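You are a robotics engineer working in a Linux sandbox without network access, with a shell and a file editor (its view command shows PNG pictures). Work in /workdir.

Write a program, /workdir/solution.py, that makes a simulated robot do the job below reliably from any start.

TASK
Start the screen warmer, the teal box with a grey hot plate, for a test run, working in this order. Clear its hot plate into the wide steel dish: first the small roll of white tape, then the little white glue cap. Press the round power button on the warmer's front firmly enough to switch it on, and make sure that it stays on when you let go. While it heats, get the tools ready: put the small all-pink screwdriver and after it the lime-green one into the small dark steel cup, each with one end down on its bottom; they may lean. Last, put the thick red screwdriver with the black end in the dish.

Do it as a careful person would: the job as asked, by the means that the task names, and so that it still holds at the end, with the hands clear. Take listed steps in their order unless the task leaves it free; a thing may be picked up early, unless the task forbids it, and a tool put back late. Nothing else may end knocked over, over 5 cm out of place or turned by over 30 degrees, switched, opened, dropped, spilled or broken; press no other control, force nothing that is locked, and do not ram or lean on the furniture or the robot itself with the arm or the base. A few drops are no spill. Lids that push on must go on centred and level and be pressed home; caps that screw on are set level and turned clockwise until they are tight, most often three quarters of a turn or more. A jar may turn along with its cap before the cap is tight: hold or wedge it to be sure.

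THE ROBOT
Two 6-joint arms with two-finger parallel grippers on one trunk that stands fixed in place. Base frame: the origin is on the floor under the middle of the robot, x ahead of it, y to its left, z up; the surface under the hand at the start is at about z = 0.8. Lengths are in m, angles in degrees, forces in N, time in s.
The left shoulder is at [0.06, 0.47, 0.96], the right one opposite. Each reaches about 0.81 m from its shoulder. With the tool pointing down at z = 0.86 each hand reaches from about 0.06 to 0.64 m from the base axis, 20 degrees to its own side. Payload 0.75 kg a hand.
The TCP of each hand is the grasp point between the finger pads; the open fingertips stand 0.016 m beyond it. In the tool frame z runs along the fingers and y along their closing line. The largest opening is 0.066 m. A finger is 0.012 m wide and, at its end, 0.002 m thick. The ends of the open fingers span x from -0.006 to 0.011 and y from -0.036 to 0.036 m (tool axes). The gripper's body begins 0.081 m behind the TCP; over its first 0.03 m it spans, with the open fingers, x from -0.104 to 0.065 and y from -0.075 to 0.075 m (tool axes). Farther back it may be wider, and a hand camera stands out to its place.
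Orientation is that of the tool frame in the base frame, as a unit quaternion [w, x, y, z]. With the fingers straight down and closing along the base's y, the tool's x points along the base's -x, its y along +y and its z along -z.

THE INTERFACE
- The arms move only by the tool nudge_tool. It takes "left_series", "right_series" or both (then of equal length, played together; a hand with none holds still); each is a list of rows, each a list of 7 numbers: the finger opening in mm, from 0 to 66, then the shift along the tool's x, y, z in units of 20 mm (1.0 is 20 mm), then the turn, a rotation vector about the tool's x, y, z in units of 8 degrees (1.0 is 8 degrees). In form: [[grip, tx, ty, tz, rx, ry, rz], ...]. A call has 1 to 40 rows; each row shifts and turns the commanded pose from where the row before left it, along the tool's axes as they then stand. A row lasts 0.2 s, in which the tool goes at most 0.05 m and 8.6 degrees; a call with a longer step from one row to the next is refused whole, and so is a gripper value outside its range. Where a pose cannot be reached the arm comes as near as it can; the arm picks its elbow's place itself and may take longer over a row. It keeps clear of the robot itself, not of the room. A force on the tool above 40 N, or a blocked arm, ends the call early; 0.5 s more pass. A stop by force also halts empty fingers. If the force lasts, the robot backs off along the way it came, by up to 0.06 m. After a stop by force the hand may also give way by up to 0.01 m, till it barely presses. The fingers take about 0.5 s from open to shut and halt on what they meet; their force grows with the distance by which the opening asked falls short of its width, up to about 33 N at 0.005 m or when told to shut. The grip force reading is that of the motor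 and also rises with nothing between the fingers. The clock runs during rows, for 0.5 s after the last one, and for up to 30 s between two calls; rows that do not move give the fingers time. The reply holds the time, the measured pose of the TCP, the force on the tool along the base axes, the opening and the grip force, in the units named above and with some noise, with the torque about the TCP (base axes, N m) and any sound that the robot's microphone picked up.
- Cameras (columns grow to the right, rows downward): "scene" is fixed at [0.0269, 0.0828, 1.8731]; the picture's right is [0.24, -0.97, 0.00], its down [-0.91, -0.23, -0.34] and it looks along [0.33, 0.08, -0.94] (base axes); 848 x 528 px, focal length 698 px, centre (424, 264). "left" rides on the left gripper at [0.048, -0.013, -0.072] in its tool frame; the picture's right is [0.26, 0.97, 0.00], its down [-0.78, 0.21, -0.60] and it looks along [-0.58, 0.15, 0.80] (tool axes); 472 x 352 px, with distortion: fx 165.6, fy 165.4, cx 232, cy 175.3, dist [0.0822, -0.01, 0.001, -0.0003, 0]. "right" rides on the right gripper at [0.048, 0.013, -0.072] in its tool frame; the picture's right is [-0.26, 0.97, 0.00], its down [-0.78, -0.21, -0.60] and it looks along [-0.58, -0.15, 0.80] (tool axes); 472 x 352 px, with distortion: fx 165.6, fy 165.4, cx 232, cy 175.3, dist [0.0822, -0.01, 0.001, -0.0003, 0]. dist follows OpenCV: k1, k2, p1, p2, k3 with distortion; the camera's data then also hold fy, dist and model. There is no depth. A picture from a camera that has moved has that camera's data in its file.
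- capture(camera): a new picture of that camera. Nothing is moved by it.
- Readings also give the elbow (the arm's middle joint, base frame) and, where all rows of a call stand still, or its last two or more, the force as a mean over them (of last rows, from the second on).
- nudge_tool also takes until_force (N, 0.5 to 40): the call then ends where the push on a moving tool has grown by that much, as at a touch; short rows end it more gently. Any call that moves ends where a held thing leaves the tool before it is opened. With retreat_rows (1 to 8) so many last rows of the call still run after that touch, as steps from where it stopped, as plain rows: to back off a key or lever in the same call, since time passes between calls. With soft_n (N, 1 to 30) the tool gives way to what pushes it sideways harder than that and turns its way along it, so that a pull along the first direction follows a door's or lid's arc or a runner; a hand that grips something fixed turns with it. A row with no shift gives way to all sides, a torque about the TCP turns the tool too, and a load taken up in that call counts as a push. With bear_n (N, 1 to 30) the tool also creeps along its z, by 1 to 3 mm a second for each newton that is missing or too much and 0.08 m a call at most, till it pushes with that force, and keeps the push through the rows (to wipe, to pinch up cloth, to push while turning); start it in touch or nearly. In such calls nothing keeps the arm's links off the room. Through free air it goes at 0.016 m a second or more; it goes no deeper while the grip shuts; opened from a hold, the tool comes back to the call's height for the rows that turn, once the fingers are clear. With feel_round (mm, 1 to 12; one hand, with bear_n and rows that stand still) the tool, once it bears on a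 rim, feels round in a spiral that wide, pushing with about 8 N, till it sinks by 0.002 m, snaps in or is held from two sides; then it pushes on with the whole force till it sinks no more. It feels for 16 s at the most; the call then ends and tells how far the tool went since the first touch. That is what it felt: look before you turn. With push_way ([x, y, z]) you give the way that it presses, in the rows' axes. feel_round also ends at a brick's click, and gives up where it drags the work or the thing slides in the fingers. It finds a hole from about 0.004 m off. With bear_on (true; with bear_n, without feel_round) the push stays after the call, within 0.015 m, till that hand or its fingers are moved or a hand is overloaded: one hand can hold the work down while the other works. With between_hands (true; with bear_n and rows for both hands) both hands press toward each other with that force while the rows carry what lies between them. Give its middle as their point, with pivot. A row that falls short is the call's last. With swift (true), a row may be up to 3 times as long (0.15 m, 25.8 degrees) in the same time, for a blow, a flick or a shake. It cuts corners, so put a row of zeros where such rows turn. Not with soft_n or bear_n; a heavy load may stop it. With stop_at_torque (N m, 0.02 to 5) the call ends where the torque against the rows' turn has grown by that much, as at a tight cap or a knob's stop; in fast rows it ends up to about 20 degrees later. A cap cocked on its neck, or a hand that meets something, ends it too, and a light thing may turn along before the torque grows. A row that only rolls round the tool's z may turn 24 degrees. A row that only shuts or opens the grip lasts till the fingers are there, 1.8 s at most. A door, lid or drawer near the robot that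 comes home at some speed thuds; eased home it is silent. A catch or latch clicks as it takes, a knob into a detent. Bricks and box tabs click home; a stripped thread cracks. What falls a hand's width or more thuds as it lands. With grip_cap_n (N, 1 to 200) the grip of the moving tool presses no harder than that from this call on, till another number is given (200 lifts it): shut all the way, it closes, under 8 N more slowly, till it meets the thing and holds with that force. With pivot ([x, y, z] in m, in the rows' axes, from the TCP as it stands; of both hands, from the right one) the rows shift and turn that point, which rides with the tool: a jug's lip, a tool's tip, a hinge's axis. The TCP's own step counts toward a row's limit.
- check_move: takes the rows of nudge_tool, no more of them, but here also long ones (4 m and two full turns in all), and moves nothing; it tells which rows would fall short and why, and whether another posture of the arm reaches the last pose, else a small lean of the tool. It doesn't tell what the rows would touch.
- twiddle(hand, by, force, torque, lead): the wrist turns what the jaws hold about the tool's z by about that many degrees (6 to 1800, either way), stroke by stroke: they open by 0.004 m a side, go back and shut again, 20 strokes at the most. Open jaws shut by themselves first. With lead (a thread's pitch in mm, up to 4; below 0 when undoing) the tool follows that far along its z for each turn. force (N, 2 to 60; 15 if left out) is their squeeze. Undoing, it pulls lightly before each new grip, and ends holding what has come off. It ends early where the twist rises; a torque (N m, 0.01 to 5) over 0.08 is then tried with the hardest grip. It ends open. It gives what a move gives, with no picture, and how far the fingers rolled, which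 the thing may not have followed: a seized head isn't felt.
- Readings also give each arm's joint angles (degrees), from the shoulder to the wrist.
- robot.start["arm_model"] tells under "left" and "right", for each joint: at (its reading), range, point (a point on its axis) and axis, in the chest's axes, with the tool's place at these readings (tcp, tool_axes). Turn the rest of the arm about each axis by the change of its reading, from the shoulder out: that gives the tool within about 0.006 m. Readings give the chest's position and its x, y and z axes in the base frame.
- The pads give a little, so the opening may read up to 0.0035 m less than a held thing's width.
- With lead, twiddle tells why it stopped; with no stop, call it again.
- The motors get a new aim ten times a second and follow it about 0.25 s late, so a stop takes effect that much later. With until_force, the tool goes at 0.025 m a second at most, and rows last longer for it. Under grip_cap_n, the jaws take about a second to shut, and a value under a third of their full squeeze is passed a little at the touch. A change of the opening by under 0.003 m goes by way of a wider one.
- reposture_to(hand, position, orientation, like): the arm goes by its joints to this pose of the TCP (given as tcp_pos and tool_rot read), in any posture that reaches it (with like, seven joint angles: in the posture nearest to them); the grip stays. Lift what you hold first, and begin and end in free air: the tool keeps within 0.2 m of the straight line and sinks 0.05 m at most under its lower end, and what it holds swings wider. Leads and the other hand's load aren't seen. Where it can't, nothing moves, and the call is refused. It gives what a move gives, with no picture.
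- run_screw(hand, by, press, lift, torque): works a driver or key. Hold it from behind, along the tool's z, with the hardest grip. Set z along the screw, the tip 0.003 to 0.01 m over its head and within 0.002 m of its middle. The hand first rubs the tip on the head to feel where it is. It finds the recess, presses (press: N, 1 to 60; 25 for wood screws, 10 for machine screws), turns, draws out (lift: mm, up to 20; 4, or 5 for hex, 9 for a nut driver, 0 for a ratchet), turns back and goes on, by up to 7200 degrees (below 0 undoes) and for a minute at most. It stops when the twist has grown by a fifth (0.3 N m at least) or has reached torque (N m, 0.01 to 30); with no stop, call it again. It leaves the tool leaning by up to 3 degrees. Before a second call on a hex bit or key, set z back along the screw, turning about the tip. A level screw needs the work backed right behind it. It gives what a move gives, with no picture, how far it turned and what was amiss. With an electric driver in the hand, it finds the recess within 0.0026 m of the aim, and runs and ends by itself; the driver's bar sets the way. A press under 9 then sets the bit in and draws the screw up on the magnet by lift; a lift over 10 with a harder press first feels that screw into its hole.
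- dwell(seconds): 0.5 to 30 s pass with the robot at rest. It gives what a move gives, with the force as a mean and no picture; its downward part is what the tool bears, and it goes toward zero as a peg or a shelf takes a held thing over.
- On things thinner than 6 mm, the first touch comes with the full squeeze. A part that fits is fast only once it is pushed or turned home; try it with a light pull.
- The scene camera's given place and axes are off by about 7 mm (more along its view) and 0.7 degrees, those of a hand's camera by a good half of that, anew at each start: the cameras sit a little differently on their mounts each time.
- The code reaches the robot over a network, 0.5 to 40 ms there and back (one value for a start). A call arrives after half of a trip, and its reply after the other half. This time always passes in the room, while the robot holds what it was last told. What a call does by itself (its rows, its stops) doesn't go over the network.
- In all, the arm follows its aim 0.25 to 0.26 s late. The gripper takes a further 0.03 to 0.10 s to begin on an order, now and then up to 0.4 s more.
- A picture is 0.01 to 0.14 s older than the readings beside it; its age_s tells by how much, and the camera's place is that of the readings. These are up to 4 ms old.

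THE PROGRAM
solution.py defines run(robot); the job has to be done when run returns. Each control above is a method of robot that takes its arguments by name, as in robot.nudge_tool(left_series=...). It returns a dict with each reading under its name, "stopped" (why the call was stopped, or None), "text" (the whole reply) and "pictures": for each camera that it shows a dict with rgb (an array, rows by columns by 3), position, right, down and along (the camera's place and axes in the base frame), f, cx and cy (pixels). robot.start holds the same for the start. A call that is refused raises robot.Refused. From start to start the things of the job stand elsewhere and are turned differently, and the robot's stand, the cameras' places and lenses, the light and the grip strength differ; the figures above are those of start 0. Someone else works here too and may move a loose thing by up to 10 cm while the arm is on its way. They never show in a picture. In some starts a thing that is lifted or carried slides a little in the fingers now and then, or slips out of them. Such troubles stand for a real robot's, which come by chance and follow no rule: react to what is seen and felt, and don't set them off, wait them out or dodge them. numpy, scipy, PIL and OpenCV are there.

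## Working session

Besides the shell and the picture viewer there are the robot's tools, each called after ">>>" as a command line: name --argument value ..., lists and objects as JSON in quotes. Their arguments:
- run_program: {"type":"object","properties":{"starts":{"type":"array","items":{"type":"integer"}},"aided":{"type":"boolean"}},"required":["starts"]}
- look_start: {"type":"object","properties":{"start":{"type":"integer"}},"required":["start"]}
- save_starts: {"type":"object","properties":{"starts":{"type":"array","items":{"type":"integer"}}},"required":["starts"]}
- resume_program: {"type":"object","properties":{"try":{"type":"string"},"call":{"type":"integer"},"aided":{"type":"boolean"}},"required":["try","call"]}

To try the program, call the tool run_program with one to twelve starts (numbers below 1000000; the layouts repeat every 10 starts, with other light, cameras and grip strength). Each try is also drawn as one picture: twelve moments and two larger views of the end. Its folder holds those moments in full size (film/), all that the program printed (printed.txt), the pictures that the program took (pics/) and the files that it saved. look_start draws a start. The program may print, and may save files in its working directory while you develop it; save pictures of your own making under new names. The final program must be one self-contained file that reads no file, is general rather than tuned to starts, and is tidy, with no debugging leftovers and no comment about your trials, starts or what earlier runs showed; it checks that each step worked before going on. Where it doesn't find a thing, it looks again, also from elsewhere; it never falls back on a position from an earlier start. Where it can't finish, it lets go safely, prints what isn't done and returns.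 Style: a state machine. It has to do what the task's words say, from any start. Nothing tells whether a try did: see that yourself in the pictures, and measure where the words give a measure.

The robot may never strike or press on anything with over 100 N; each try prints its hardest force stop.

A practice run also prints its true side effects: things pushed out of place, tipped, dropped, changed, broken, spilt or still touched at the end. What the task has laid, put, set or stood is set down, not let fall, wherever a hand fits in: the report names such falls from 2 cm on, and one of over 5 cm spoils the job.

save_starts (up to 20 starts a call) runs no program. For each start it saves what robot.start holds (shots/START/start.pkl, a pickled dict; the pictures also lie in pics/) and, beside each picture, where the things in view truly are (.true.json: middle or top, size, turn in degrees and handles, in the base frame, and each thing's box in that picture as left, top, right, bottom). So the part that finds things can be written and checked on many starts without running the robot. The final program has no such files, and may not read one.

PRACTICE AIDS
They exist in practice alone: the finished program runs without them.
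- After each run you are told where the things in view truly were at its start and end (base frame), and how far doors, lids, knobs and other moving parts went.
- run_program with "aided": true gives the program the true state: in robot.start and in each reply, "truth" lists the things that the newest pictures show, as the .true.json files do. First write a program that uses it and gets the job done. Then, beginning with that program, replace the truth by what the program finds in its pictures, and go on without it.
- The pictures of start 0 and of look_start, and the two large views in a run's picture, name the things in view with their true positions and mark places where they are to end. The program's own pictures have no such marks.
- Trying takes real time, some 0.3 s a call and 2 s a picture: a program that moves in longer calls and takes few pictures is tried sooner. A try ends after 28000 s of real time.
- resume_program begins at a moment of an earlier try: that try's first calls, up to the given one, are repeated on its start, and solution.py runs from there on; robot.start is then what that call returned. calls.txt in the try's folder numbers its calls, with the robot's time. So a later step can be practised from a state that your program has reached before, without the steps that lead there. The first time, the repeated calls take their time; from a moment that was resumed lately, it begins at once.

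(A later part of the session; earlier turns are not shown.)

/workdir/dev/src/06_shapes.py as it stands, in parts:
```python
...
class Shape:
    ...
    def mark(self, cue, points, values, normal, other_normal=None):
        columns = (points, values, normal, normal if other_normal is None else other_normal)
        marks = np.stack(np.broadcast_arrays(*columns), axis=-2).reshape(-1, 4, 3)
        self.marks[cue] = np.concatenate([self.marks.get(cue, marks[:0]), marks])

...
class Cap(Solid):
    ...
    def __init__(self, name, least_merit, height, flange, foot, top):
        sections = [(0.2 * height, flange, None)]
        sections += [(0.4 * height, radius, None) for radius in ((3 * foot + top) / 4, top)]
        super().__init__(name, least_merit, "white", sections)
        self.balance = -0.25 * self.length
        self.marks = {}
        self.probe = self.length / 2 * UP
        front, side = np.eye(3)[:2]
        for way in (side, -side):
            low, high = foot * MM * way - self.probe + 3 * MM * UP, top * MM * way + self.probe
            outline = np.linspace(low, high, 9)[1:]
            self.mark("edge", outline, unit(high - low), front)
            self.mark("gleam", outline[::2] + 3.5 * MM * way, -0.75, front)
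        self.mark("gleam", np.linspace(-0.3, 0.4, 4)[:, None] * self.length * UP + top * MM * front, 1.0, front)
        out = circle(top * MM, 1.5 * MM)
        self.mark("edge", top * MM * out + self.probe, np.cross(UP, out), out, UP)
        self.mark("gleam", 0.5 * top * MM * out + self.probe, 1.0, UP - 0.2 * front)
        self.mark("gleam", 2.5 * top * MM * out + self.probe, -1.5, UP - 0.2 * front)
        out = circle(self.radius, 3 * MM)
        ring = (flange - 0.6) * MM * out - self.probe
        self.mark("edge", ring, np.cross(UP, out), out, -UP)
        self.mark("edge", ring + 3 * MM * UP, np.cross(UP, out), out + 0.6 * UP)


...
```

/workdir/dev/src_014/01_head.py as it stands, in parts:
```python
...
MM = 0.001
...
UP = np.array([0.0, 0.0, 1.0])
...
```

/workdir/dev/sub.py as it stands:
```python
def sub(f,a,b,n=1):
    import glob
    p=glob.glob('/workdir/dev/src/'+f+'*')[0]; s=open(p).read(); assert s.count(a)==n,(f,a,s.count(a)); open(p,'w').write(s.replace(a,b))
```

View /workdir/view/a.png

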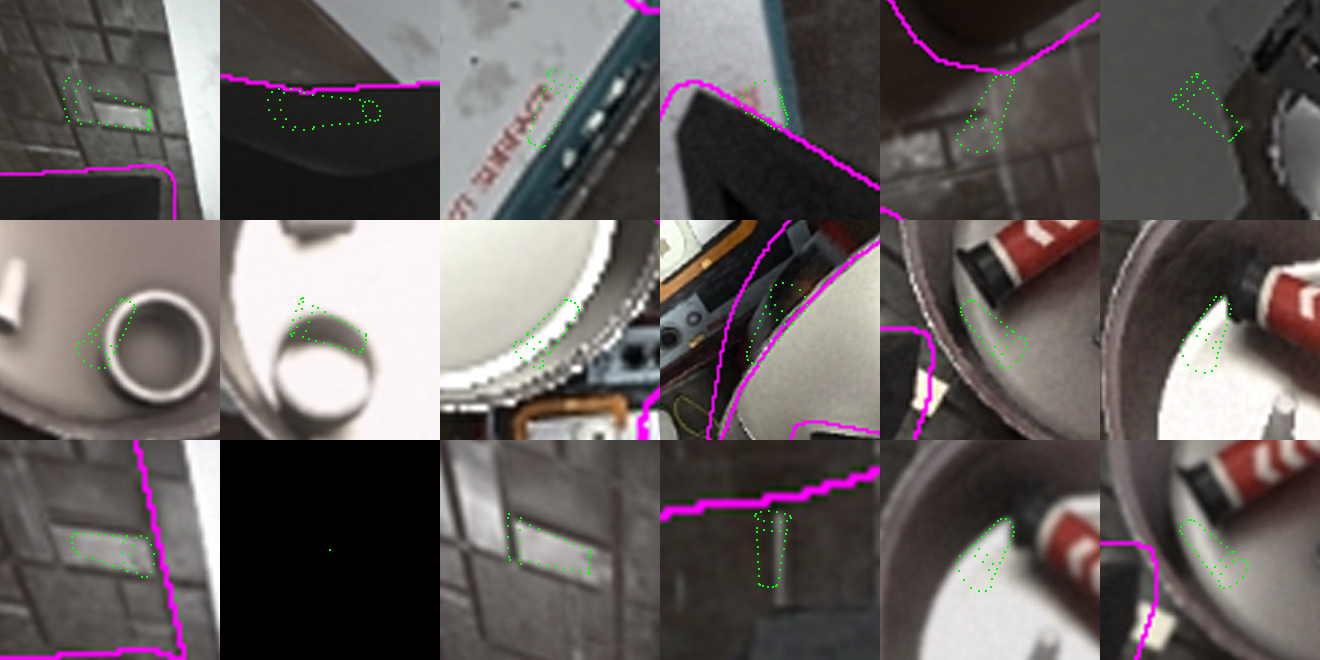

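```bash
cd /workdir && export OMP_NUM_THREADS=1 OPENBLAS_NUM_THREADS=1; cp dev/src/06_shapes.py /tmp/06.bak; python3 - <<'P'
exec(open('dev/sub.py').read())
sub('06','''            self.mark("gleam", outline[::2] + 3.5 * MM * way, -0.75, front)
        self.mark("gleam", np.linspace(-0.3, 0.4, 4)[:, None] * self.length * UP + top * MM * front, 1.0, front)
''','')
P
python3 dev/t7.py
```

```text
('dish', False) 27 true low: 38 38 42 42 43 43 45 46 49 49 51 51 51 53 med 53 | false high: 36 31 30 29 ; 24 21 20 20 ;
('dish', True) 5 true low: 0 21 29 33 36 med 29 | false high: 21 19 15 11 ; 22 21 20 19 ;
('follow', False) 53 true low: 24 27 29 30 32 32 36 38 38 40 40 43 43 44 med 64 | false high: 20 19 17 16 ;
('follow', True) 7 true low: 17 32 36 38 40 45 46 med 38 | false high: 23 18 18 18 ;
('rmer', False) 55 true low: -17 -16 20 21 21 22 25 26 29 32 37 40 42 44 med 52 | false high: 22 21 21 20 ; 24 24 24 23 ;
('table', False) 2 true low: 52 62 med 57 | false high: 11 0 ; 17 15 ;
('table', True) 8 true low: -29 19 32 33 33 36 38 42 med 33 | false high: 36 32 27 23 ; 29 24 23 22 ;
```

```bash
cd /workdir && ls dev dev/src && wc -l dev/src/* && cat dev/build.sh && cat dev/src/01_head.py dev/src/02_geom.py dev/src/03_view.py
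```

```text
dev:
base.py
build.sh
e1.py
e2.py
e3.py
e4.py
evalcal.py
fitplay.py
fric.py
inhand.py
inject.py
lag.py
lib.py
meas.py
mont.py
plot.py
pt.py
rec.py
replay.py
sfm.pkl
sfm.py
sfm1.py
sfm2.pkl
sfm2.py
sfm3.py
sfm4.py
show.sh
slides.py
src
src_014
sub.py
sum.sh
t1.py
t2.py
t3.py
t4.py
t5.py
t6.py
t7.py
tab.py
tplan.py
truth.py

dev/src:
01_head.py
02_geom.py
03_view.py
04_calib.py
05_arm.py
06_shapes.py
07_see.py
08_plan.py
09_scout.py
10_job.py
    58 dev/src/01_head.py
   187 dev/src/02_geom.py
   121 dev/src/03_view.py
   178 dev/src/04_calib.py
   228 dev/src/05_arm.py
   274 dev/src/06_shapes.py
   406 dev/src/07_see.py
   352 dev/src/08_plan.py
   216 dev/src/09_scout.py
   266 dev/src/10_job.py
  2286 total
#!/bin/bash
# usage: build.sh final | build.sh dev [experiment.py]
cd /workdir
if [ "$1" = final ]; then cat dev/src/*.py | grep -v -E '^\s*(dbg\(|dbg_match\(|_STASH\.)' > solution.py
else cat dev/src/*.py $2 dev/rec.py > solution.py; fi
python3 -m py_compile solution.py && wc -l solution.py
"""Starts the screen warmer for a test run and gets the tools ready.

The robot first calibrates its arms and cameras from pictures of the bench. A state
machine then takes the steps in their order: each step looks for what it needs, plans
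the reach, acts, and checks the outcome in new pictures before the next one begins.

Lengths are in m and angles in radians, unless a name or a comment says otherwise.
Poses are 4 x 4 matrices in the base frame.
"""

import collections
import copy
import enum
import functools
import itertools
from dataclasses import dataclass

import cv2
import numpy as np
from scipy import ndimage, sparse
from scipy.linalg import block_diag
from scipy.sparse.csgraph import connected_components
from scipy.spatial.distance import cdist
from scipy.spatial.transform import Rotation

MM = 0.001
DEG = np.pi / 180
UP = np.array([0.0, 0.0, 1.0])
SIDES = ("left", "right")

NOMINAL_TABLE_Z = 0.8
ROW_TIME = 0.2
FINGERTIP = 0.016
TIP = np.array([4 * MM, 0, FINGERTIP])
HAND_CAMERA = np.array([0.048, 0, -0.072])
FULL_OPENING = 0.066
# With a straighter elbow than this, the joints' friction reads as a large force on the tool.
EASY_BEND = 42 * DEG
# A finger's cross-sections: tool z, extent along tool x, thickness outward from the pad.
FINGER_SECTIONS = (
    (FINGERTIP, (0.000, 0.008), 0.002),
    (-0.025, (-0.019, 0.015), 0.018),
    (-0.046, (-0.028, 0.026), 0.024),
    (-0.078, (-0.025, 0.019), 0.024),
)
# The rest of the hand as boxes in the tool frame: rail, camera, bracket and wrist.
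HAND_BOXES = (
    ((-0.023, 0.020), (-0.076, 0.076), (-0.100, -0.078)),
    ((0.045, 0.066), (-0.028, 0.028), (-0.095, -0.072)),
    ((-0.115, -0.070), (-0.025, 0.025), (-0.135, -0.095)),
    ((-0.040, 0.040), (-0.040, 0.040), (-0.220, -0.100)),
)


class Setback(Exception):
    """A step did not work out this time; it may be tried again."""


# ---------------------------------------------------------------------------- geometry


def unit(v):
    v = np.asarray(v, float)
    return v / np.maximum(np.linalg.norm(v, axis=-1, keepdims=True), 1e-12)


def level(heading):
    """The horizontal unit vector with this heading."""
    heading = np.asarray(heading, float)
    return np.stack([np.cos(heading), np.sin(heading), np.zeros_like(heading)], axis=-1)


def heading_of(v):
    return np.arctan2(v[..., 1], v[..., 0])


def wrapped(angle):
    return (angle + np.pi) % (2 * np.pi) - np.pi


def rotation(vector):
    vector = np.asarray(vector, float)
    matrix = Rotation.from_rotvec(vector.reshape(-1, 3)).as_matrix()
    return matrix.reshape(vector.shape[:-1] + (3, 3))


def rotation_vector(matrix):
    return Rotation.from_matrix(matrix).as_rotvec()


def make_pose(position, axes):
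    position, axes = np.asarray(position, float), np.asarray(axes, float)
    pose = np.zeros(np.broadcast_shapes(position.shape[:-1], axes.shape[:-2]) + (4, 4))
    pose[..., :3, :3] = axes
    pose[..., :3, 3] = position
    pose[..., 3, 3] = 1
    return pose


def shifted(pose, shift):
    return make_pose(pose[..., :3, 3] + shift, pose[..., :3, :3])


def nudged(pose, change):
    """The pose after a shift and a turn about its own origin, both in base axes."""
    axes = rotation(change[..., 3:]) @ pose[..., :3, :3]
    return make_pose(pose[..., :3, 3] + change[..., :3], axes)


def difference(pose, origin):
    """The change that nudged() needs to get from origin to pose."""
    turn = rotation_vector(pose[:3, :3] @ origin[:3, :3].T)
    return np.r_[pose[:3, 3] - origin[:3, 3], turn]


def carry(pose, points):
    """Points given in a pose's own frame, in the frame that the pose is given in."""
    return points @ np.swapaxes(pose[..., :3, :3], -1, -2) + pose[..., None, :3, 3]


def tool_axes(heading, tilt):
    """Fingers that close horizontally and lean from straight down toward the heading.

    The hand camera sits on the side away from the heading and looks toward it.
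    """
    heading, tilt = np.broadcast_arrays(heading, tilt)
    z = level(heading) * np.sin(tilt)[..., None] - UP * np.cos(tilt)[..., None]
    y = level(heading + np.pi / 2)
    return np.stack([np.cross(y, z), y, z], axis=-1)


def axis_axes(heading, lean):
    """Axes whose z leans from straight up toward the heading; their y is horizontal."""
    return tool_axes(heading, np.pi - np.asarray(lean, float))


def lean_of(pose):
    return np.arccos(np.clip(pose[..., 2, 2], -1, 1))


def grid(*values):
    """Every combination of the values, as one array for each argument."""
    return [a.ravel() for a in np.meshgrid(*values, indexing="ij")]


def span(half_width, step):
    count = int(round(half_width / step))
    return np.arange(-count, count + 1) * step


def maximise(score, start, spread, rounds, count=100):
    """Climbs from the start by drawing trials around the best ones of the round before."""
    random = np.random.default_rng(0)
    best = mean = np.asarray(start, float)
    covariance = np.diag(np.broadcast_to(spread, best.shape) ** 2.0)
    for _ in range(rounds):
        trials = np.vstack([best, random.multivariate_normal(mean, covariance, count)])
        scores = score(trials)
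        elite = trials[np.argsort(-scores)[: count // 8]]
        steps = elite - mean
        covariance = 0.3 * covariance + 0.7 * steps.T @ steps / len(steps)
        best, mean = elite[0], elite.mean(axis=0)
    return best, scores.max()


class Chain:
    """Kinematics of one arm: waist, shoulder, elbow and a spherical wrist."""

    def __init__(self, model, chest):
        self.used = [i for i, (low, high) in enumerate(model["range"]) if high > low]
        self.limits = np.take(model["range"], self.used, axis=0) * DEG
        self.axes = unit(np.take(model["axis"], self.used, axis=0)) @ chest[:3, :3].T
        self.points = carry(chest, np.take(model["point"], self.used, axis=0))
        axes = Rotation.from_matrix(np.transpose(model["tool_axes"])).as_matrix()
        self.tool = chest @ make_pose(model["tcp"], axes)
        self.tool, self.axes, self.points = self.frames(-self.angles(model["at"]))
        self.shoulder = self.points[1]
        self.ahead = np.cross(self.axes[1], UP)
        links = np.diff(self.points[[1, 2, 4]], axis=0)
        self.link_lengths = np.linalg.norm(links, axis=1)
        self.link_pitches = np.arctan2(links @ self.ahead, links[:, 2])
        # The stretched elbow and the straight wrist count as limits too.
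        self.limits[[2, 4], 0] = self.link_pitches[0] - self.link_pitches[1], 0

    def angles(self, reading):
        return np.take(reading, self.used) * DEG

    def frames(self, joints):
        """The tool's pose, and each joint's axis and a point on it."""
        link = np.broadcast_to(np.eye(4), joints.shape[:-1] + (4, 4))
        axes, points = [], []
        for i, (axis, point) in enumerate(zip(self.axes, self.points)):
            axes.append(link[..., :3, :3] @ axis)
            points.append(link[..., :3, :3] @ point + link[..., :3, 3])
            turn = rotation(joints[..., i, None] * axis)
            link = link @ make_pose(point - turn @ point, turn)
        return link @ self.tool, np.stack(axes, axis=-2), np.stack(points, axis=-2)

    def forward(self, joints):
        return self.frames(joints)[0]

    def reach(self, pose):
        """The line from the shoulder to the wrist."""
        return carry(pose @ np.linalg.inv(self.tool), self.points[4:5])[..., 0, :] - self.shoulder

    def drawn_in(self, pose, bend):
        """The pose, brought nearer on its level until the elbow has at least this bend."""
        reach, (a, b) = self.reach(pose), self.link_lengths
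        most = np.sqrt(a * a + b * b + 2 * a * b * np.cos(bend) - reach[..., 2] ** 2)
        excess = np.maximum(np.linalg.norm(reach[..., :2], axis=-1) - most, 0)
        return shifted(pose, -excess[..., None] * level(heading_of(reach)))

    def bend(self, joints):
        return joints[..., 2] - self.limits[2, 0]

    def inverse(self, pose):
        """Joint angles with the elbow up; beyond its reach the elbow is overstretched."""
        motion, reach = pose @ np.linalg.inv(self.tool), self.reach(pose)
        a, b = self.link_lengths
        cosine = (np.sum(reach**2, axis=-1) - a * a - b * b) / (2 * a * b)
        bend = np.arccos(np.clip(cosine, -1, 1))
        pitch = np.arctan2(np.linalg.norm(reach[..., :2], axis=-1), reach[..., 2])
        arm = [
            wrapped(heading_of(reach) - heading_of(self.ahead)) * self.axes[0, 2],
            pitch - np.arctan2(b * np.sin(bend), a + b * np.cos(bend)) - self.link_pitches[0],
            bend + self.limits[2, 0] - 2 * np.maximum(cosine - 1, 0),
        ]
        turned = np.eye(3)
        for angle, axis in zip(arm, self.axes):
            turned = turned @ rotation(angle[..., None] * axis)
        basis = np.column_stack([*self.axes[3:5], np.cross(*self.axes[3:5])])
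        m = basis.T @ np.swapaxes(turned, -1, -2) @ motion[..., :3, :3] @ basis
        hand = [
            np.arctan2(m[..., 1, 0], -m[..., 2, 0]),
            np.arccos(np.clip(m[..., 0, 0], -1, 1)),
            np.arctan2(m[..., 0, 1], m[..., 0, 2]) * np.sign(self.axes[3] @ self.axes[5]),
        ]
        return np.stack(arm + hand, axis=-1)

    def margin(self, joints):
        """How far the joints keep off their limits; the singular ones count a third."""
        below = (joints - self.limits[:, 0]) / (1, 1, 3, 1, 3, 1)
        return np.minimum(below, self.limits[:, 1] - joints).min(axis=-1)


# ------------------------------------------------------------------------------- views


def finger_pieces(opening):
    """The corners of the convex pieces that make up both fingers, in the tool frame."""
    half = opening / 2
    return [
        np.array([
            (x, sign * y, z)
            for z, xs, thickness in sections
            for x in xs
            for y in (half, half + thickness)
        ])
        for sign in (-1, 1)
        for sections in zip(FINGER_SECTIONS, FINGER_SECTIONS[1:])
    ]


def box_corners(box):
    return np.column_stack(grid(*box))


def lookup(image, pixels):
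    """The image's values at these pixel places, and zero outside the picture."""
    flat = pixels.astype(np.float32).reshape(-1, 2)
    padded = np.pad(flat, ((0, 1024 - len(flat) % 1024), (0, 0))).reshape(-1, 1024, 2)
    values = cv2.remap(image, padded, None, cv2.INTER_LINEAR)
    values = values.reshape((-1,) + image.shape[2:])[: len(flat)]
    return values.reshape(pixels.shape[:-1] + image.shape[2:])


class View:
    """A picture with its lens, its camera's pose, and a mask of what the robot hides."""

    def __init__(self, camera, picture):
        self.camera = camera
        self.rgb = np.ascontiguousarray(picture["rgb"][..., :3])
        axes = np.column_stack([picture["right"], picture["down"], picture["along"]])
        self.read_pose = make_pose(picture["position"], Rotation.from_matrix(axes).as_matrix())
        self.pose = self.read_pose
        self.focal = np.array([picture["f"], picture.get("fy", picture["f"])])
        self.centre = np.array([picture["cx"], picture["cy"]])
        self.distortion = np.asarray(picture.get("dist", np.zeros(5)), float)
        self.joints = None
        self.clear = np.ones(self.rgb.shape[:2], np.float32)

    @property
    def position(self):
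        return self.pose[:3, 3]

    def project(self, points):
        """Pixel places of points; those behind or far beside the camera get -1000."""
        local = (points - self.position) @ self.pose[:3, :3]
        depth = np.maximum(local[..., 2], 1e-6)
        x, y = local[..., 0] / depth, local[..., 1] / depth
        k1, k2, p1, p2, _ = self.distortion
        r2 = x * x + y * y
        gain = 1 + r2 * (k1 + r2 * k2)
        u = x * gain + 2 * p1 * x * y + p2 * (r2 + 2 * x * x)
        v = y * gain + 2 * p2 * x * y + p1 * (r2 + 2 * y * y)
        pixels = np.stack([u, v], axis=-1) * self.focal + self.centre
        return np.where((r2 < 5)[..., None], pixels, -1000.0)

    def bearings(self, pixels):
        """Unit rays through pixels, in the camera's own axes."""
        ideal = (np.reshape(pixels, (-1, 1, 2)) - self.centre) / self.focal
        criteria = (cv2.TERM_CRITERIA_COUNT, 20, 0)
        flat = cv2.undistortPointsIter(ideal, np.eye(3), self.distortion, None, None, criteria)
        return unit(np.column_stack([flat.reshape(-1, 2), np.ones(len(flat))]))

    def cast(self, pixels, height):
        """Where the rays through these pixels come down to this height."""
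        rays = self.bearings(pixels) @ self.pose[:3, :3].T
        rays = rays[rays[:, 2] < -0.2]
        return self.position + rays * (height - self.position[2]) / rays[:, 2:]

    def pixel_size(self, points):
        """How long a stretch one pixel covers at these points."""
        return np.maximum((points - self.position) @ self.pose[:3, 2], 0.02) / self.focal[0]

    def sample(self, image, points):
        return lookup(image, self.project(points))

    def hide(self, corners, margin=0):
        """Masks the convex body with these corners."""
        share = np.linspace(0, 0.5, 12)[:, None, None, None]
        pixels = self.project(corners[:, None] * share + corners[None] * (1 - share))
        pixels = pixels[pixels[..., 0] > -1000]
        if len(pixels):
            hull = cv2.convexHull(np.round(pixels).astype(np.int32))
            cv2.fillConvexPoly(self.clear, hull, 0)
            cv2.polylines(self.clear, [hull], True, 0, 2 * margin + 1)

    def without(self, bodies):
        """A copy of this view with more convex bodies masked."""
        view = copy.copy(self)
        view.clear = self.clear.copy()
        for corners in bodies:
            view.hide(corners, margin=1)
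        return view


class Sheet:
    """A grid of points on a horizontal plane, onto which views are rectified."""

    def __init__(self, low, high, height, step):
        x, y = np.meshgrid(*(np.arange(low[i], high[i], step) for i in (0, 1)), indexing="ij")
        self.points = np.dstack([x, y, np.full_like(x, height)])
        self.step = step

    @classmethod
    def around(cls, centre, reach, height, step):
        return cls(centre[:2] - reach, centre[:2] + reach, height, step)

    def place(self, cells):
        """The points at (row, column) cells, which need not be whole numbers."""
        cells = np.asarray(cells, float)
        flat = np.concatenate([cells, np.zeros(cells.shape[:-1] + (1,))], axis=-1)
        return self.points[0, 0] + flat * self.step
```

```bash
cd /workdir && cat dev/src/04_calib.py dev/src/05_arm.py
```

```text
# ------------------------------------------------------------------------- calibration


class Features:
    """SIFT features of a view, taken from its picture rectified onto the table."""

    def __init__(self, view, bounds):
        height = view.position[2] - NOMINAL_TABLE_Z
        low = np.maximum(view.position[:2] - 2 * height, bounds[0])
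        high = np.minimum(view.position[:2] + 2 * height, bounds[1])
        sheet = Sheet(low, high, NOMINAL_TABLE_Z, np.clip(height / 270, 0.6 * MM, 1.1 * MM))
        grey = cv2.cvtColor(view.rgb, cv2.COLOR_RGB2GRAY)
        image = view.sample((255 * (grey / 255) ** 0.6).astype(np.uint8), sheet.points)
        usable = (view.sample(view.clear, sheet.points) > 0.99).astype(np.uint8)
        usable = cv2.erode(usable, np.ones((9, 9)))
        sift = cv2.SIFT_create(3000, contrastThreshold=0.02, enable_precise_upscale=True)
        spots = {k.pt: k for k in sift.detect(image, usable) if k.size < 14}
        for spot in spots.values():
            spot.angle = 0
        spots, descriptors = sift.compute(image, list(spots.values()))
        if not spots:
            raise Setback(f"the {view.camera} camera shows no detail of the bench")
        self.points = sheet.place([spot.pt[::-1] for spot in spots])
        self.bearings = view.bearings(view.project(self.points))
        self.descriptors = np.sqrt(descriptors / (descriptors.sum(axis=1, keepdims=True) + 1))

    def match(self, other):
        """Index pairs of alike features that also agree about the table's plane."""
        likeness = self.descriptors @ other.descriptors.T
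        apart = cdist(self.points, other.points)
        likeness[apart > 0.07] = 0
        rows = np.arange(len(likeness))
        best = likeness.argmax(axis=1)
        mutual = likeness.argmax(axis=0)[best] == rows
        first = likeness[rows, best]
        likeness[rows, best] = 0
        good = mutual & (first > 0.85) & (1 - first < 0.6 * (1 - likeness.max(axis=1)))
        pairs = np.column_stack([rows[good], best[good]])
        if len(pairs) >= 10:
            here, there = self.points[pairs[:, 0], :2], other.points[pairs[:, 1], :2]
            _, agree = cv2.findHomography(here / MM, there / MM, cv2.RANSAC, 2.5)
            if agree is not None and agree.sum() >= 10:
                return pairs[agree[:, 0] > 0]
        return pairs[:0]


class Calibration:
    """Where the hands and cameras truly are, as opposed to where they are read.

    The unknowns are each arm's joint offsets, each camera's seat on its mount and the
    table's height. They are fitted to features that several views have in common.
    """

    JOINTS = {"left": slice(0, 6), "right": slice(12, 18)}
    MOUNT = {"left": slice(6, 12), "right": slice(18, 24), "scene": slice(24, 30)}
    ARM_SPREAD = [1.0 * DEG] * 3 + [3.0 * DEG] * 3 + [4 * MM] * 3 + [0.4 * DEG] * 3
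    SPREAD = np.array(2 * ARM_SPREAD + [8 * MM] * 3 + [0.7 * DEG] * 3 + [5 * MM])
    VIEW_SPREAD = np.array([0.5 * MM] * 3 + [0.12 * DEG] * 3)

    def __init__(self, chains):
        self.chains = chains
        self.values = np.zeros(len(self.SPREAD))

    @property
    def table(self):
        return NOMINAL_TABLE_Z + self.values[-1]

    def offsets(self, side):
        return self.values[self.JOINTS[side]]

    def correction(self, side, joints, values=None):
        """The motion that takes whatever rides on a hand from its read to its true place."""
        values = self.values if values is None else values
        true, read = self.chains[side].forward(joints + [values[self.JOINTS[side]], np.zeros(6)])
        return true @ np.linalg.inv(read)

    def camera_pose(self, view, values=None):
        values = self.values if values is None else values
        seat = values[self.MOUNT[view.camera]]
        pose = view.read_pose @ make_pose(seat[:3], rotation(seat[3:]))
        if view.camera in SIDES:
            pose = self.correction(view.camera, view.joints, values) @ pose
        return pose

    def fit(self, views, bounds):
        """Adjusts the unknowns; tells for each view how many features bear it out."""
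        owner, track, bearings, points = self._tracks([Features(v, bounds) for v in views])
        poses = np.array([self.camera_pose(view) for view in views])
        focal = np.array([view.focal[0] for view in views])[owner]
        across = unit(np.cross(bearings, [0, 1, 0]))
        normals = np.stack([across, np.cross(bearings, across)], axis=1) * focal[:, None, None]
        for softness in np.maximum(20 * 0.65 ** np.arange(16), 0.7):
            miss = self._step(views, poses, points, owner, track, normals, softness)
        for view in views:
            view.pose = self.camera_pose(view)
        return np.bincount(owner, miss < 1.0, len(views))

    @staticmethod
    def _tracks(features):
        """Joins matched features into tracks that each stand for one point of the bench."""
        first = np.cumsum([0] + [len(f.points) for f in features])
        links = np.concatenate([
            features[i].match(features[j]) + (first[i], first[j])
            for i, j in itertools.combinations(range(len(features)), 2)
        ])
        if len(links) < 100:
            raise Setback("the cameras' pictures have too little in common")
        graph = sparse.coo_matrix((np.ones(len(links)), links.T), shape=(first[-1],) * 2)
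        label = connected_components(graph, directed=False)[1]
        shared = np.bincount(label)[label] >= 2
        owner = np.repeat(np.arange(len(features)), np.diff(first))[shared]
        _, sample, track = np.unique(label[shared], return_index=True, return_inverse=True)
        bearings = np.concatenate([f.bearings for f in features])[shared]
        points = np.concatenate([f.points for f in features])[shared][sample]
        return owner, track, bearings, points

    def _step(self, views, poses, points, owner, track, normals, softness):
        """One Gauss-Newton step of the bundle adjustment; returns the misses in pixels."""
        count, unknowns = len(points), len(self.values)
        size = 6 * len(views) + unknowns

        def rows(values, first_column, width):
            """Sparse Jacobian rows, each with one run of values from its first column on."""
            values = values.reshape(-1, values.shape[-1])
            columns = first_column.reshape(-1, 1) + np.arange(values.shape[1])
            starts = np.arange(len(values) + 1) * values.shape[1]
            shape = (len(values), width)
            return sparse.csr_matrix((values.ravel(), columns.ravel(), starts), shape=shape)

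        # Each feature's ray should pass through its point.
        offset = points[track] - poses[owner, :3, 3]
        distance = np.linalg.norm(offset, axis=1)[:, None, None]
        ray = unit(offset)[:, None, :]
        planes = normals @ np.swapaxes(poses[owner, :3, :3], 1, 2)
        error = np.sum(planes * ray, axis=2)
        miss = np.linalg.norm(error, axis=1)
        weight = (2 / np.sqrt(1 + (miss / softness) ** 2))[:, None, None]
        slope = (planes - error[..., None] * ray) / distance * weight
        turn = np.cross(planes, ray) * weight
        by_point = [rows(slope, np.repeat(3 * track, 2), 3 * count)]
        by_camera = [rows(np.dstack([-slope, turn]), np.repeat(6 * owner, 2), size)]
        errors = [(error * weight[..., 0]).ravel()]

        # Most points lie on the table or on flat things; none lies under it.
        rise = points[:, 2] - self.table
        spread = np.where(rise > 0, 2.5 * MM, 1.5 * MM)
        weight = 0.3 / np.sqrt(spread**2 + rise**2)[:, None]
        by_point.append(rows(weight, 3 * np.arange(count) + 2, 3 * count))
        by_camera.append(rows(-weight, np.full(count, size - 1), size))
        errors.append(rise * weight[:, 0])

        # Each view stands near where the unknowns put it, and these are small.
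        prior = np.diag(1 / np.r_[np.tile(self.VIEW_SPREAD, len(views)), self.SPREAD])
        departure = []
        for i, view in enumerate(views):
            expected = self.camera_pose(view)
            departure.append(difference(poses[i], expected))
            for k, probe in enumerate(np.eye(unknowns) * 1e-5):
                change = difference(self.camera_pose(view, self.values + probe), expected) / 1e-5
                prior[6 * i : 6 * i + 6, k - unknowns] = -change / self.VIEW_SPREAD
        departure = np.r_[np.ravel(departure), self.values] * np.diag(prior)

        by_point, by_camera = sparse.vstack(by_point), sparse.vstack(by_camera)
        errors = np.concatenate(errors)
        blocks = (by_point.T @ by_point + sparse.identity(3 * count)).tobsr((3, 3))
        blocks.data = np.linalg.inv(blocks.data)
        mixed = by_camera.T @ by_point
        pull = by_point.T @ errors
        normal = (by_camera.T @ by_camera - mixed @ blocks @ mixed.T).toarray() + prior.T @ prior
        gradient = by_camera.T @ errors - mixed @ (blocks @ pull) + prior.T @ departure
        step = -np.linalg.solve(normal, gradient)
        points -= (blocks @ (pull + mixed.T @ step)).reshape(-1, 3)
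        for i in range(len(views)):
            poses[i] = nudged(poses[i], step[6 * i : 6 * i + 6])
        self.values += step[-unknowns:]
        return miss


# -------------------------------------------------------------------------------- arms


def joint_path(waypoints, count):
    """Joint angles along straight lines between the waypoints, so many to each line."""
    lines = [np.linspace(a, b, count + 1)[1:] for a, b in zip(waypoints, waypoints[1:])]
    return np.vstack([waypoints[0], *lines])


class Rig:
    """The robot as a whole: its newest readings, its calibration, arms and cameras."""

    def __init__(self, robot):
        self.robot = robot
        self.readings = robot.start
        start = robot.start
        chest = make_pose(start["chest position"], np.transpose(start["chest axes"]))
        chains = {side: Chain(start["arm_model"][side], chest) for side in SIDES}
        self.calibration = Calibration(chains)
        self.arms = {side: Arm(self, side, chains[side]) for side in SIDES}

    def pause(self, seconds):
        self.readings = self.robot.dwell(seconds=seconds)

    def look(self, camera):
        """A new view in which the robot's own parts are masked."""
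        view = View(camera, self.robot.capture(camera=camera)["pictures"][camera])
        if camera in SIDES:
            view.joints = self.arms[camera].read_joints()
        view.pose = self.calibration.camera_pose(view)
        for side, arm in self.arms.items():
            if camera in (side, "scene"):
                for corners in arm.pieces(whole=camera == "scene"):
                    view.hide(corners, margin=3)
        return view


class Arm:
    """One arm. Poses and joint angles are true ones, unless their name says "read".

    Friction lets each joint trail its command within some play; the shoulder's grows with
    the lever that the arm's weight has. The lag is how far each is reckoned to trail now.
    """

    PLAY = np.array([0.08, 0.3, 0.37, 0.07, 0.15, 0.17]) * DEG
    PLAY_PER_LEVER = np.array([0, 3.0, 0, 0, 0, 0]) * DEG

    def __init__(self, rig, side, chain):
        self.rig = rig
        self.side = side
        self.chain = chain
        self.outward = 1 if side == "left" else -1
        self.grip = FULL_OPENING
        self.load = None
        self.aim = self.read_pose()
        self.lag = np.zeros(6)

    def reading(self, name):
        return np.array(self.rig.readings[f"{self.side}_{name}"], float)

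    def read_joints(self):
        return self.chain.angles(self.reading("joint angles"))

    def read_pose(self):
        axes = Rotation.from_quat(np.roll(self.reading("tool_rot"), -1)).as_matrix()
        return make_pose(self.reading("tcp_pos"), axes)

    @property
    def offsets(self):
        return self.rig.calibration.offsets(self.side)

    @property
    def joints(self):
        return self.read_joints() + self.offsets

    @property
    def pose(self):
        return self.rig.calibration.correction(self.side, self.read_joints()) @ self.read_pose()

    @property
    def opening(self):
        return float(self.reading("opening"))

    def holds(self):
        return self.opening > 2.5 * MM

    def station(self, swing, radius, height, turn, tilt):
        """A pose given about the shoulder, with its angles in degrees.

        Swing and turn count toward the arm's own side, the height from the table.
        """
        azimuth = swing * self.outward * DEG
        position = self.chain.shoulder + radius * level(azimuth)
        position[2] = NOMINAL_TABLE_Z + height
        return make_pose(position, tool_axes(azimuth + turn * self.outward * DEG, tilt * DEG))

    def pieces(self, whole):
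        """Convex bodies that cover the fingers or the whole arm."""
        hand = finger_pieces(self.opening) + [box_corners(box) for box in HAND_BOXES if whole]
        pieces = [carry(self.pose, corners) for corners in hand]
        if whole:
            joints = self.chain.frames(self.joints)[2][[1, 2, 4]]
            cube = box_corners([(-0.04, 0.04)] * 3)
            pieces += [np.vstack([a + cube, b + cube]) for a, b in zip(joints, joints[1:])]
        return pieces

    def play(self, joints):
        """The least and the most by which the joints can trail their commands while at rest."""
        lever = np.linalg.norm(self.chain.reach(self.chain.forward(joints))[:2])
        return -self.PLAY - lever * self.PLAY_PER_LEVER, self.PLAY

    def send(self, aims, **options):
        """Leads the commanded pose through these poses, one row each."""
        for first in range(0, len(aims), 40):
            poses = np.array([self.aim, *aims[first : first + 40]])
            steps = np.linalg.inv(poses[:-1]) @ poses[1:]
            grips = np.full(len(steps), self.grip / MM)
            turns = rotation_vector(steps[:, :3, :3]) / (8 * DEG)
            rows = np.column_stack([grips, steps[:, :3, 3] / 0.02, turns]).tolist()
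            reply = self.rig.robot.nudge_tool(**{f"{self.side}_series": rows}, **options)
            self.rig.readings = reply
            if reply["stopped"]:
                self.aim, self.lag = self.read_pose(), np.zeros(6)
                raise Setback(f"the {self.side} arm {reply['stopped']}")
            self.aim = poses[-1]

    def fold(self):
        """Brings an elbow that is about straight, or beyond, to the side that is planned for.

        With the wrist near its limit, only an elbow on that side gives the hand's pose.
        """
        joints = self.read_joints()
        if self.chain.bend(joints) < 6 * DEG:
            path = [self.chain.inverse(self.aim)]
            for bend in (0, 12 * DEG, 30 * DEG):
                joints[1:3] += np.array([-0.6, 1]) * (bend - self.chain.bend(joints))
                joints[4] = self.chain.limits[4, 1] - 2 * DEG
                path.append(joints.copy())
            self.send(list(self.chain.forward(joint_path(path, 4))))
            self.lag = np.zeros(6)
            dbg('folded', self.reading('joint angles'), joints / DEG)

    def lead(self, path, lags):
        """Moves the joints along the path, with commands that are ahead of it by the lags."""
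        aim = self.chain.inverse(self.aim)
        commands = aim + (path - self.chain.inverse(self.pose)) + (np.array(lags) - self.lag)
        aims = []
        for ends in zip([aim, *commands], commands):
            rows = self.rows_needed(difference(*self.chain.forward(np.array(ends))), 0.23)
            aims += list(self.chain.forward(joint_path(ends, int(rows) + 1)[1:]))
        self.send(aims + aims[-1:])
        self.lag = lags[-1]

    def follow(self, path):
        """Moves through these sets of joint angles, taking up a joint's play where it turns."""
        lags = [self.lag]
        for last, joints in zip([self.chain.inverse(self.pose), *path], path):
            lags.append(np.clip(lags[-1] + 20 * (joints - last), *self.play(joints)))
        self.lead(path, lags[1:])

    def set_grip(self, opening, **options):
        """Opens or shuts the fingers, with the joints eased so that they don't creep."""
        joints = self.chain.inverse(self.pose)
        self.lead(joints[None], [np.mean(self.play(joints), axis=0)])
        self.grip = float(np.clip(opening, 0, FULL_OPENING))
        self.send([self.aim] * 3, **options)

    @staticmethod
    def pace(rows):
        """The shares of a move at which its rows end, so that it starts and ends gently."""
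        count = max(int(np.ceil(rows)), 1)
        steps = np.r_[0.3, 0.65, np.ones(count - 1), 0.65, 0.3] if count > 2 else np.ones(count)
        return np.cumsum(steps) / steps.sum()

    @staticmethod
    def rows_needed(change, speed):
        distance, angle = np.linalg.norm(np.reshape(change, (2, 3)), axis=1)
        return max(distance / speed, angle / min(speed / 0.33, 40 * DEG)) / ROW_TIME

    def swing(self, waypoints, speed=0.2):
        """Moves through these sets of joint angles, turning all joints evenly between."""
        path = joint_path([self.chain.inverse(self.pose), *waypoints], 30)
        poses = self.chain.forward(path)
        rows = [self.rows_needed(difference(b, a), speed) for a, b in zip(poses, poses[1:])]
        rows = np.maximum(rows, np.abs(np.diff(path, axis=0))[:, :3].max(axis=1) / (5 * DEG))
        rows = np.cumsum([0.0, *rows])
        ends = self.pace(rows[-1]) * rows[-1]
        self.follow(np.transpose([np.interp(ends, rows, angles) for angles in path.T]))

    def slide(self, change, speed=0.05):
        """Shifts and turns the hand evenly, the TCP in a straight line."""
        shares = self.pace(self.rows_needed(change, speed))
        self.follow(self.chain.inverse(nudged(self.pose, shares[:, None] * change)))

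    def shift(self, way, speed=0.05):
        self.slide(np.r_[way, 0, 0, 0], speed)

    def rise(self, height):
        """Lifts the hand without stretching the arm any further."""
        pose, bend = self.pose, min(self.chain.bend(self.joints), EASY_BEND)
        self.slide(difference(self.chain.drawn_in(shifted(pose, height * UP), bend), pose))

    def steer(self, pose, speed=0.05, tries=3):
        """Moves straight to the pose and corrects what it misses; gives the distance left.

        The corrections are short, so the soft joints press only lightly on what is in the way.
        """
        for most in [np.inf] + [5 * MM] * (tries - 1):
            error = difference(pose, self.pose)
            distance, angle = np.linalg.norm(error.reshape(2, 3), axis=1)
            if distance < 2 * MM and angle < 1.2 * DEG:
                break
            self.slide(error * min(1, most / max(distance, MM)), speed)
            dbg('  step', difference(pose, self.pose)[:3] / MM, self.reading('force'))
        return np.linalg.norm(difference(pose, self.pose)[:3])

    def touch_down(self, pose):
        """Comes down to the pose, or eases off where it is held up; gives the height left."""
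        self.slide(difference(pose, self.pose), 0.02)
        height = self.pose[2, 3] - pose[2, 3]
        dbg('  touch', difference(pose, self.pose)[:3] / MM, self.reading('force'))
        if height > 1.5 * MM:
            joints = self.chain.inverse(shifted(self.pose, height * UP))
            self.lead(joints[None], [np.mean(self.play(joints), axis=0)])
            dbg('  eased', difference(pose, self.pose)[:3] / MM, self.reading('force'))
        return height
```

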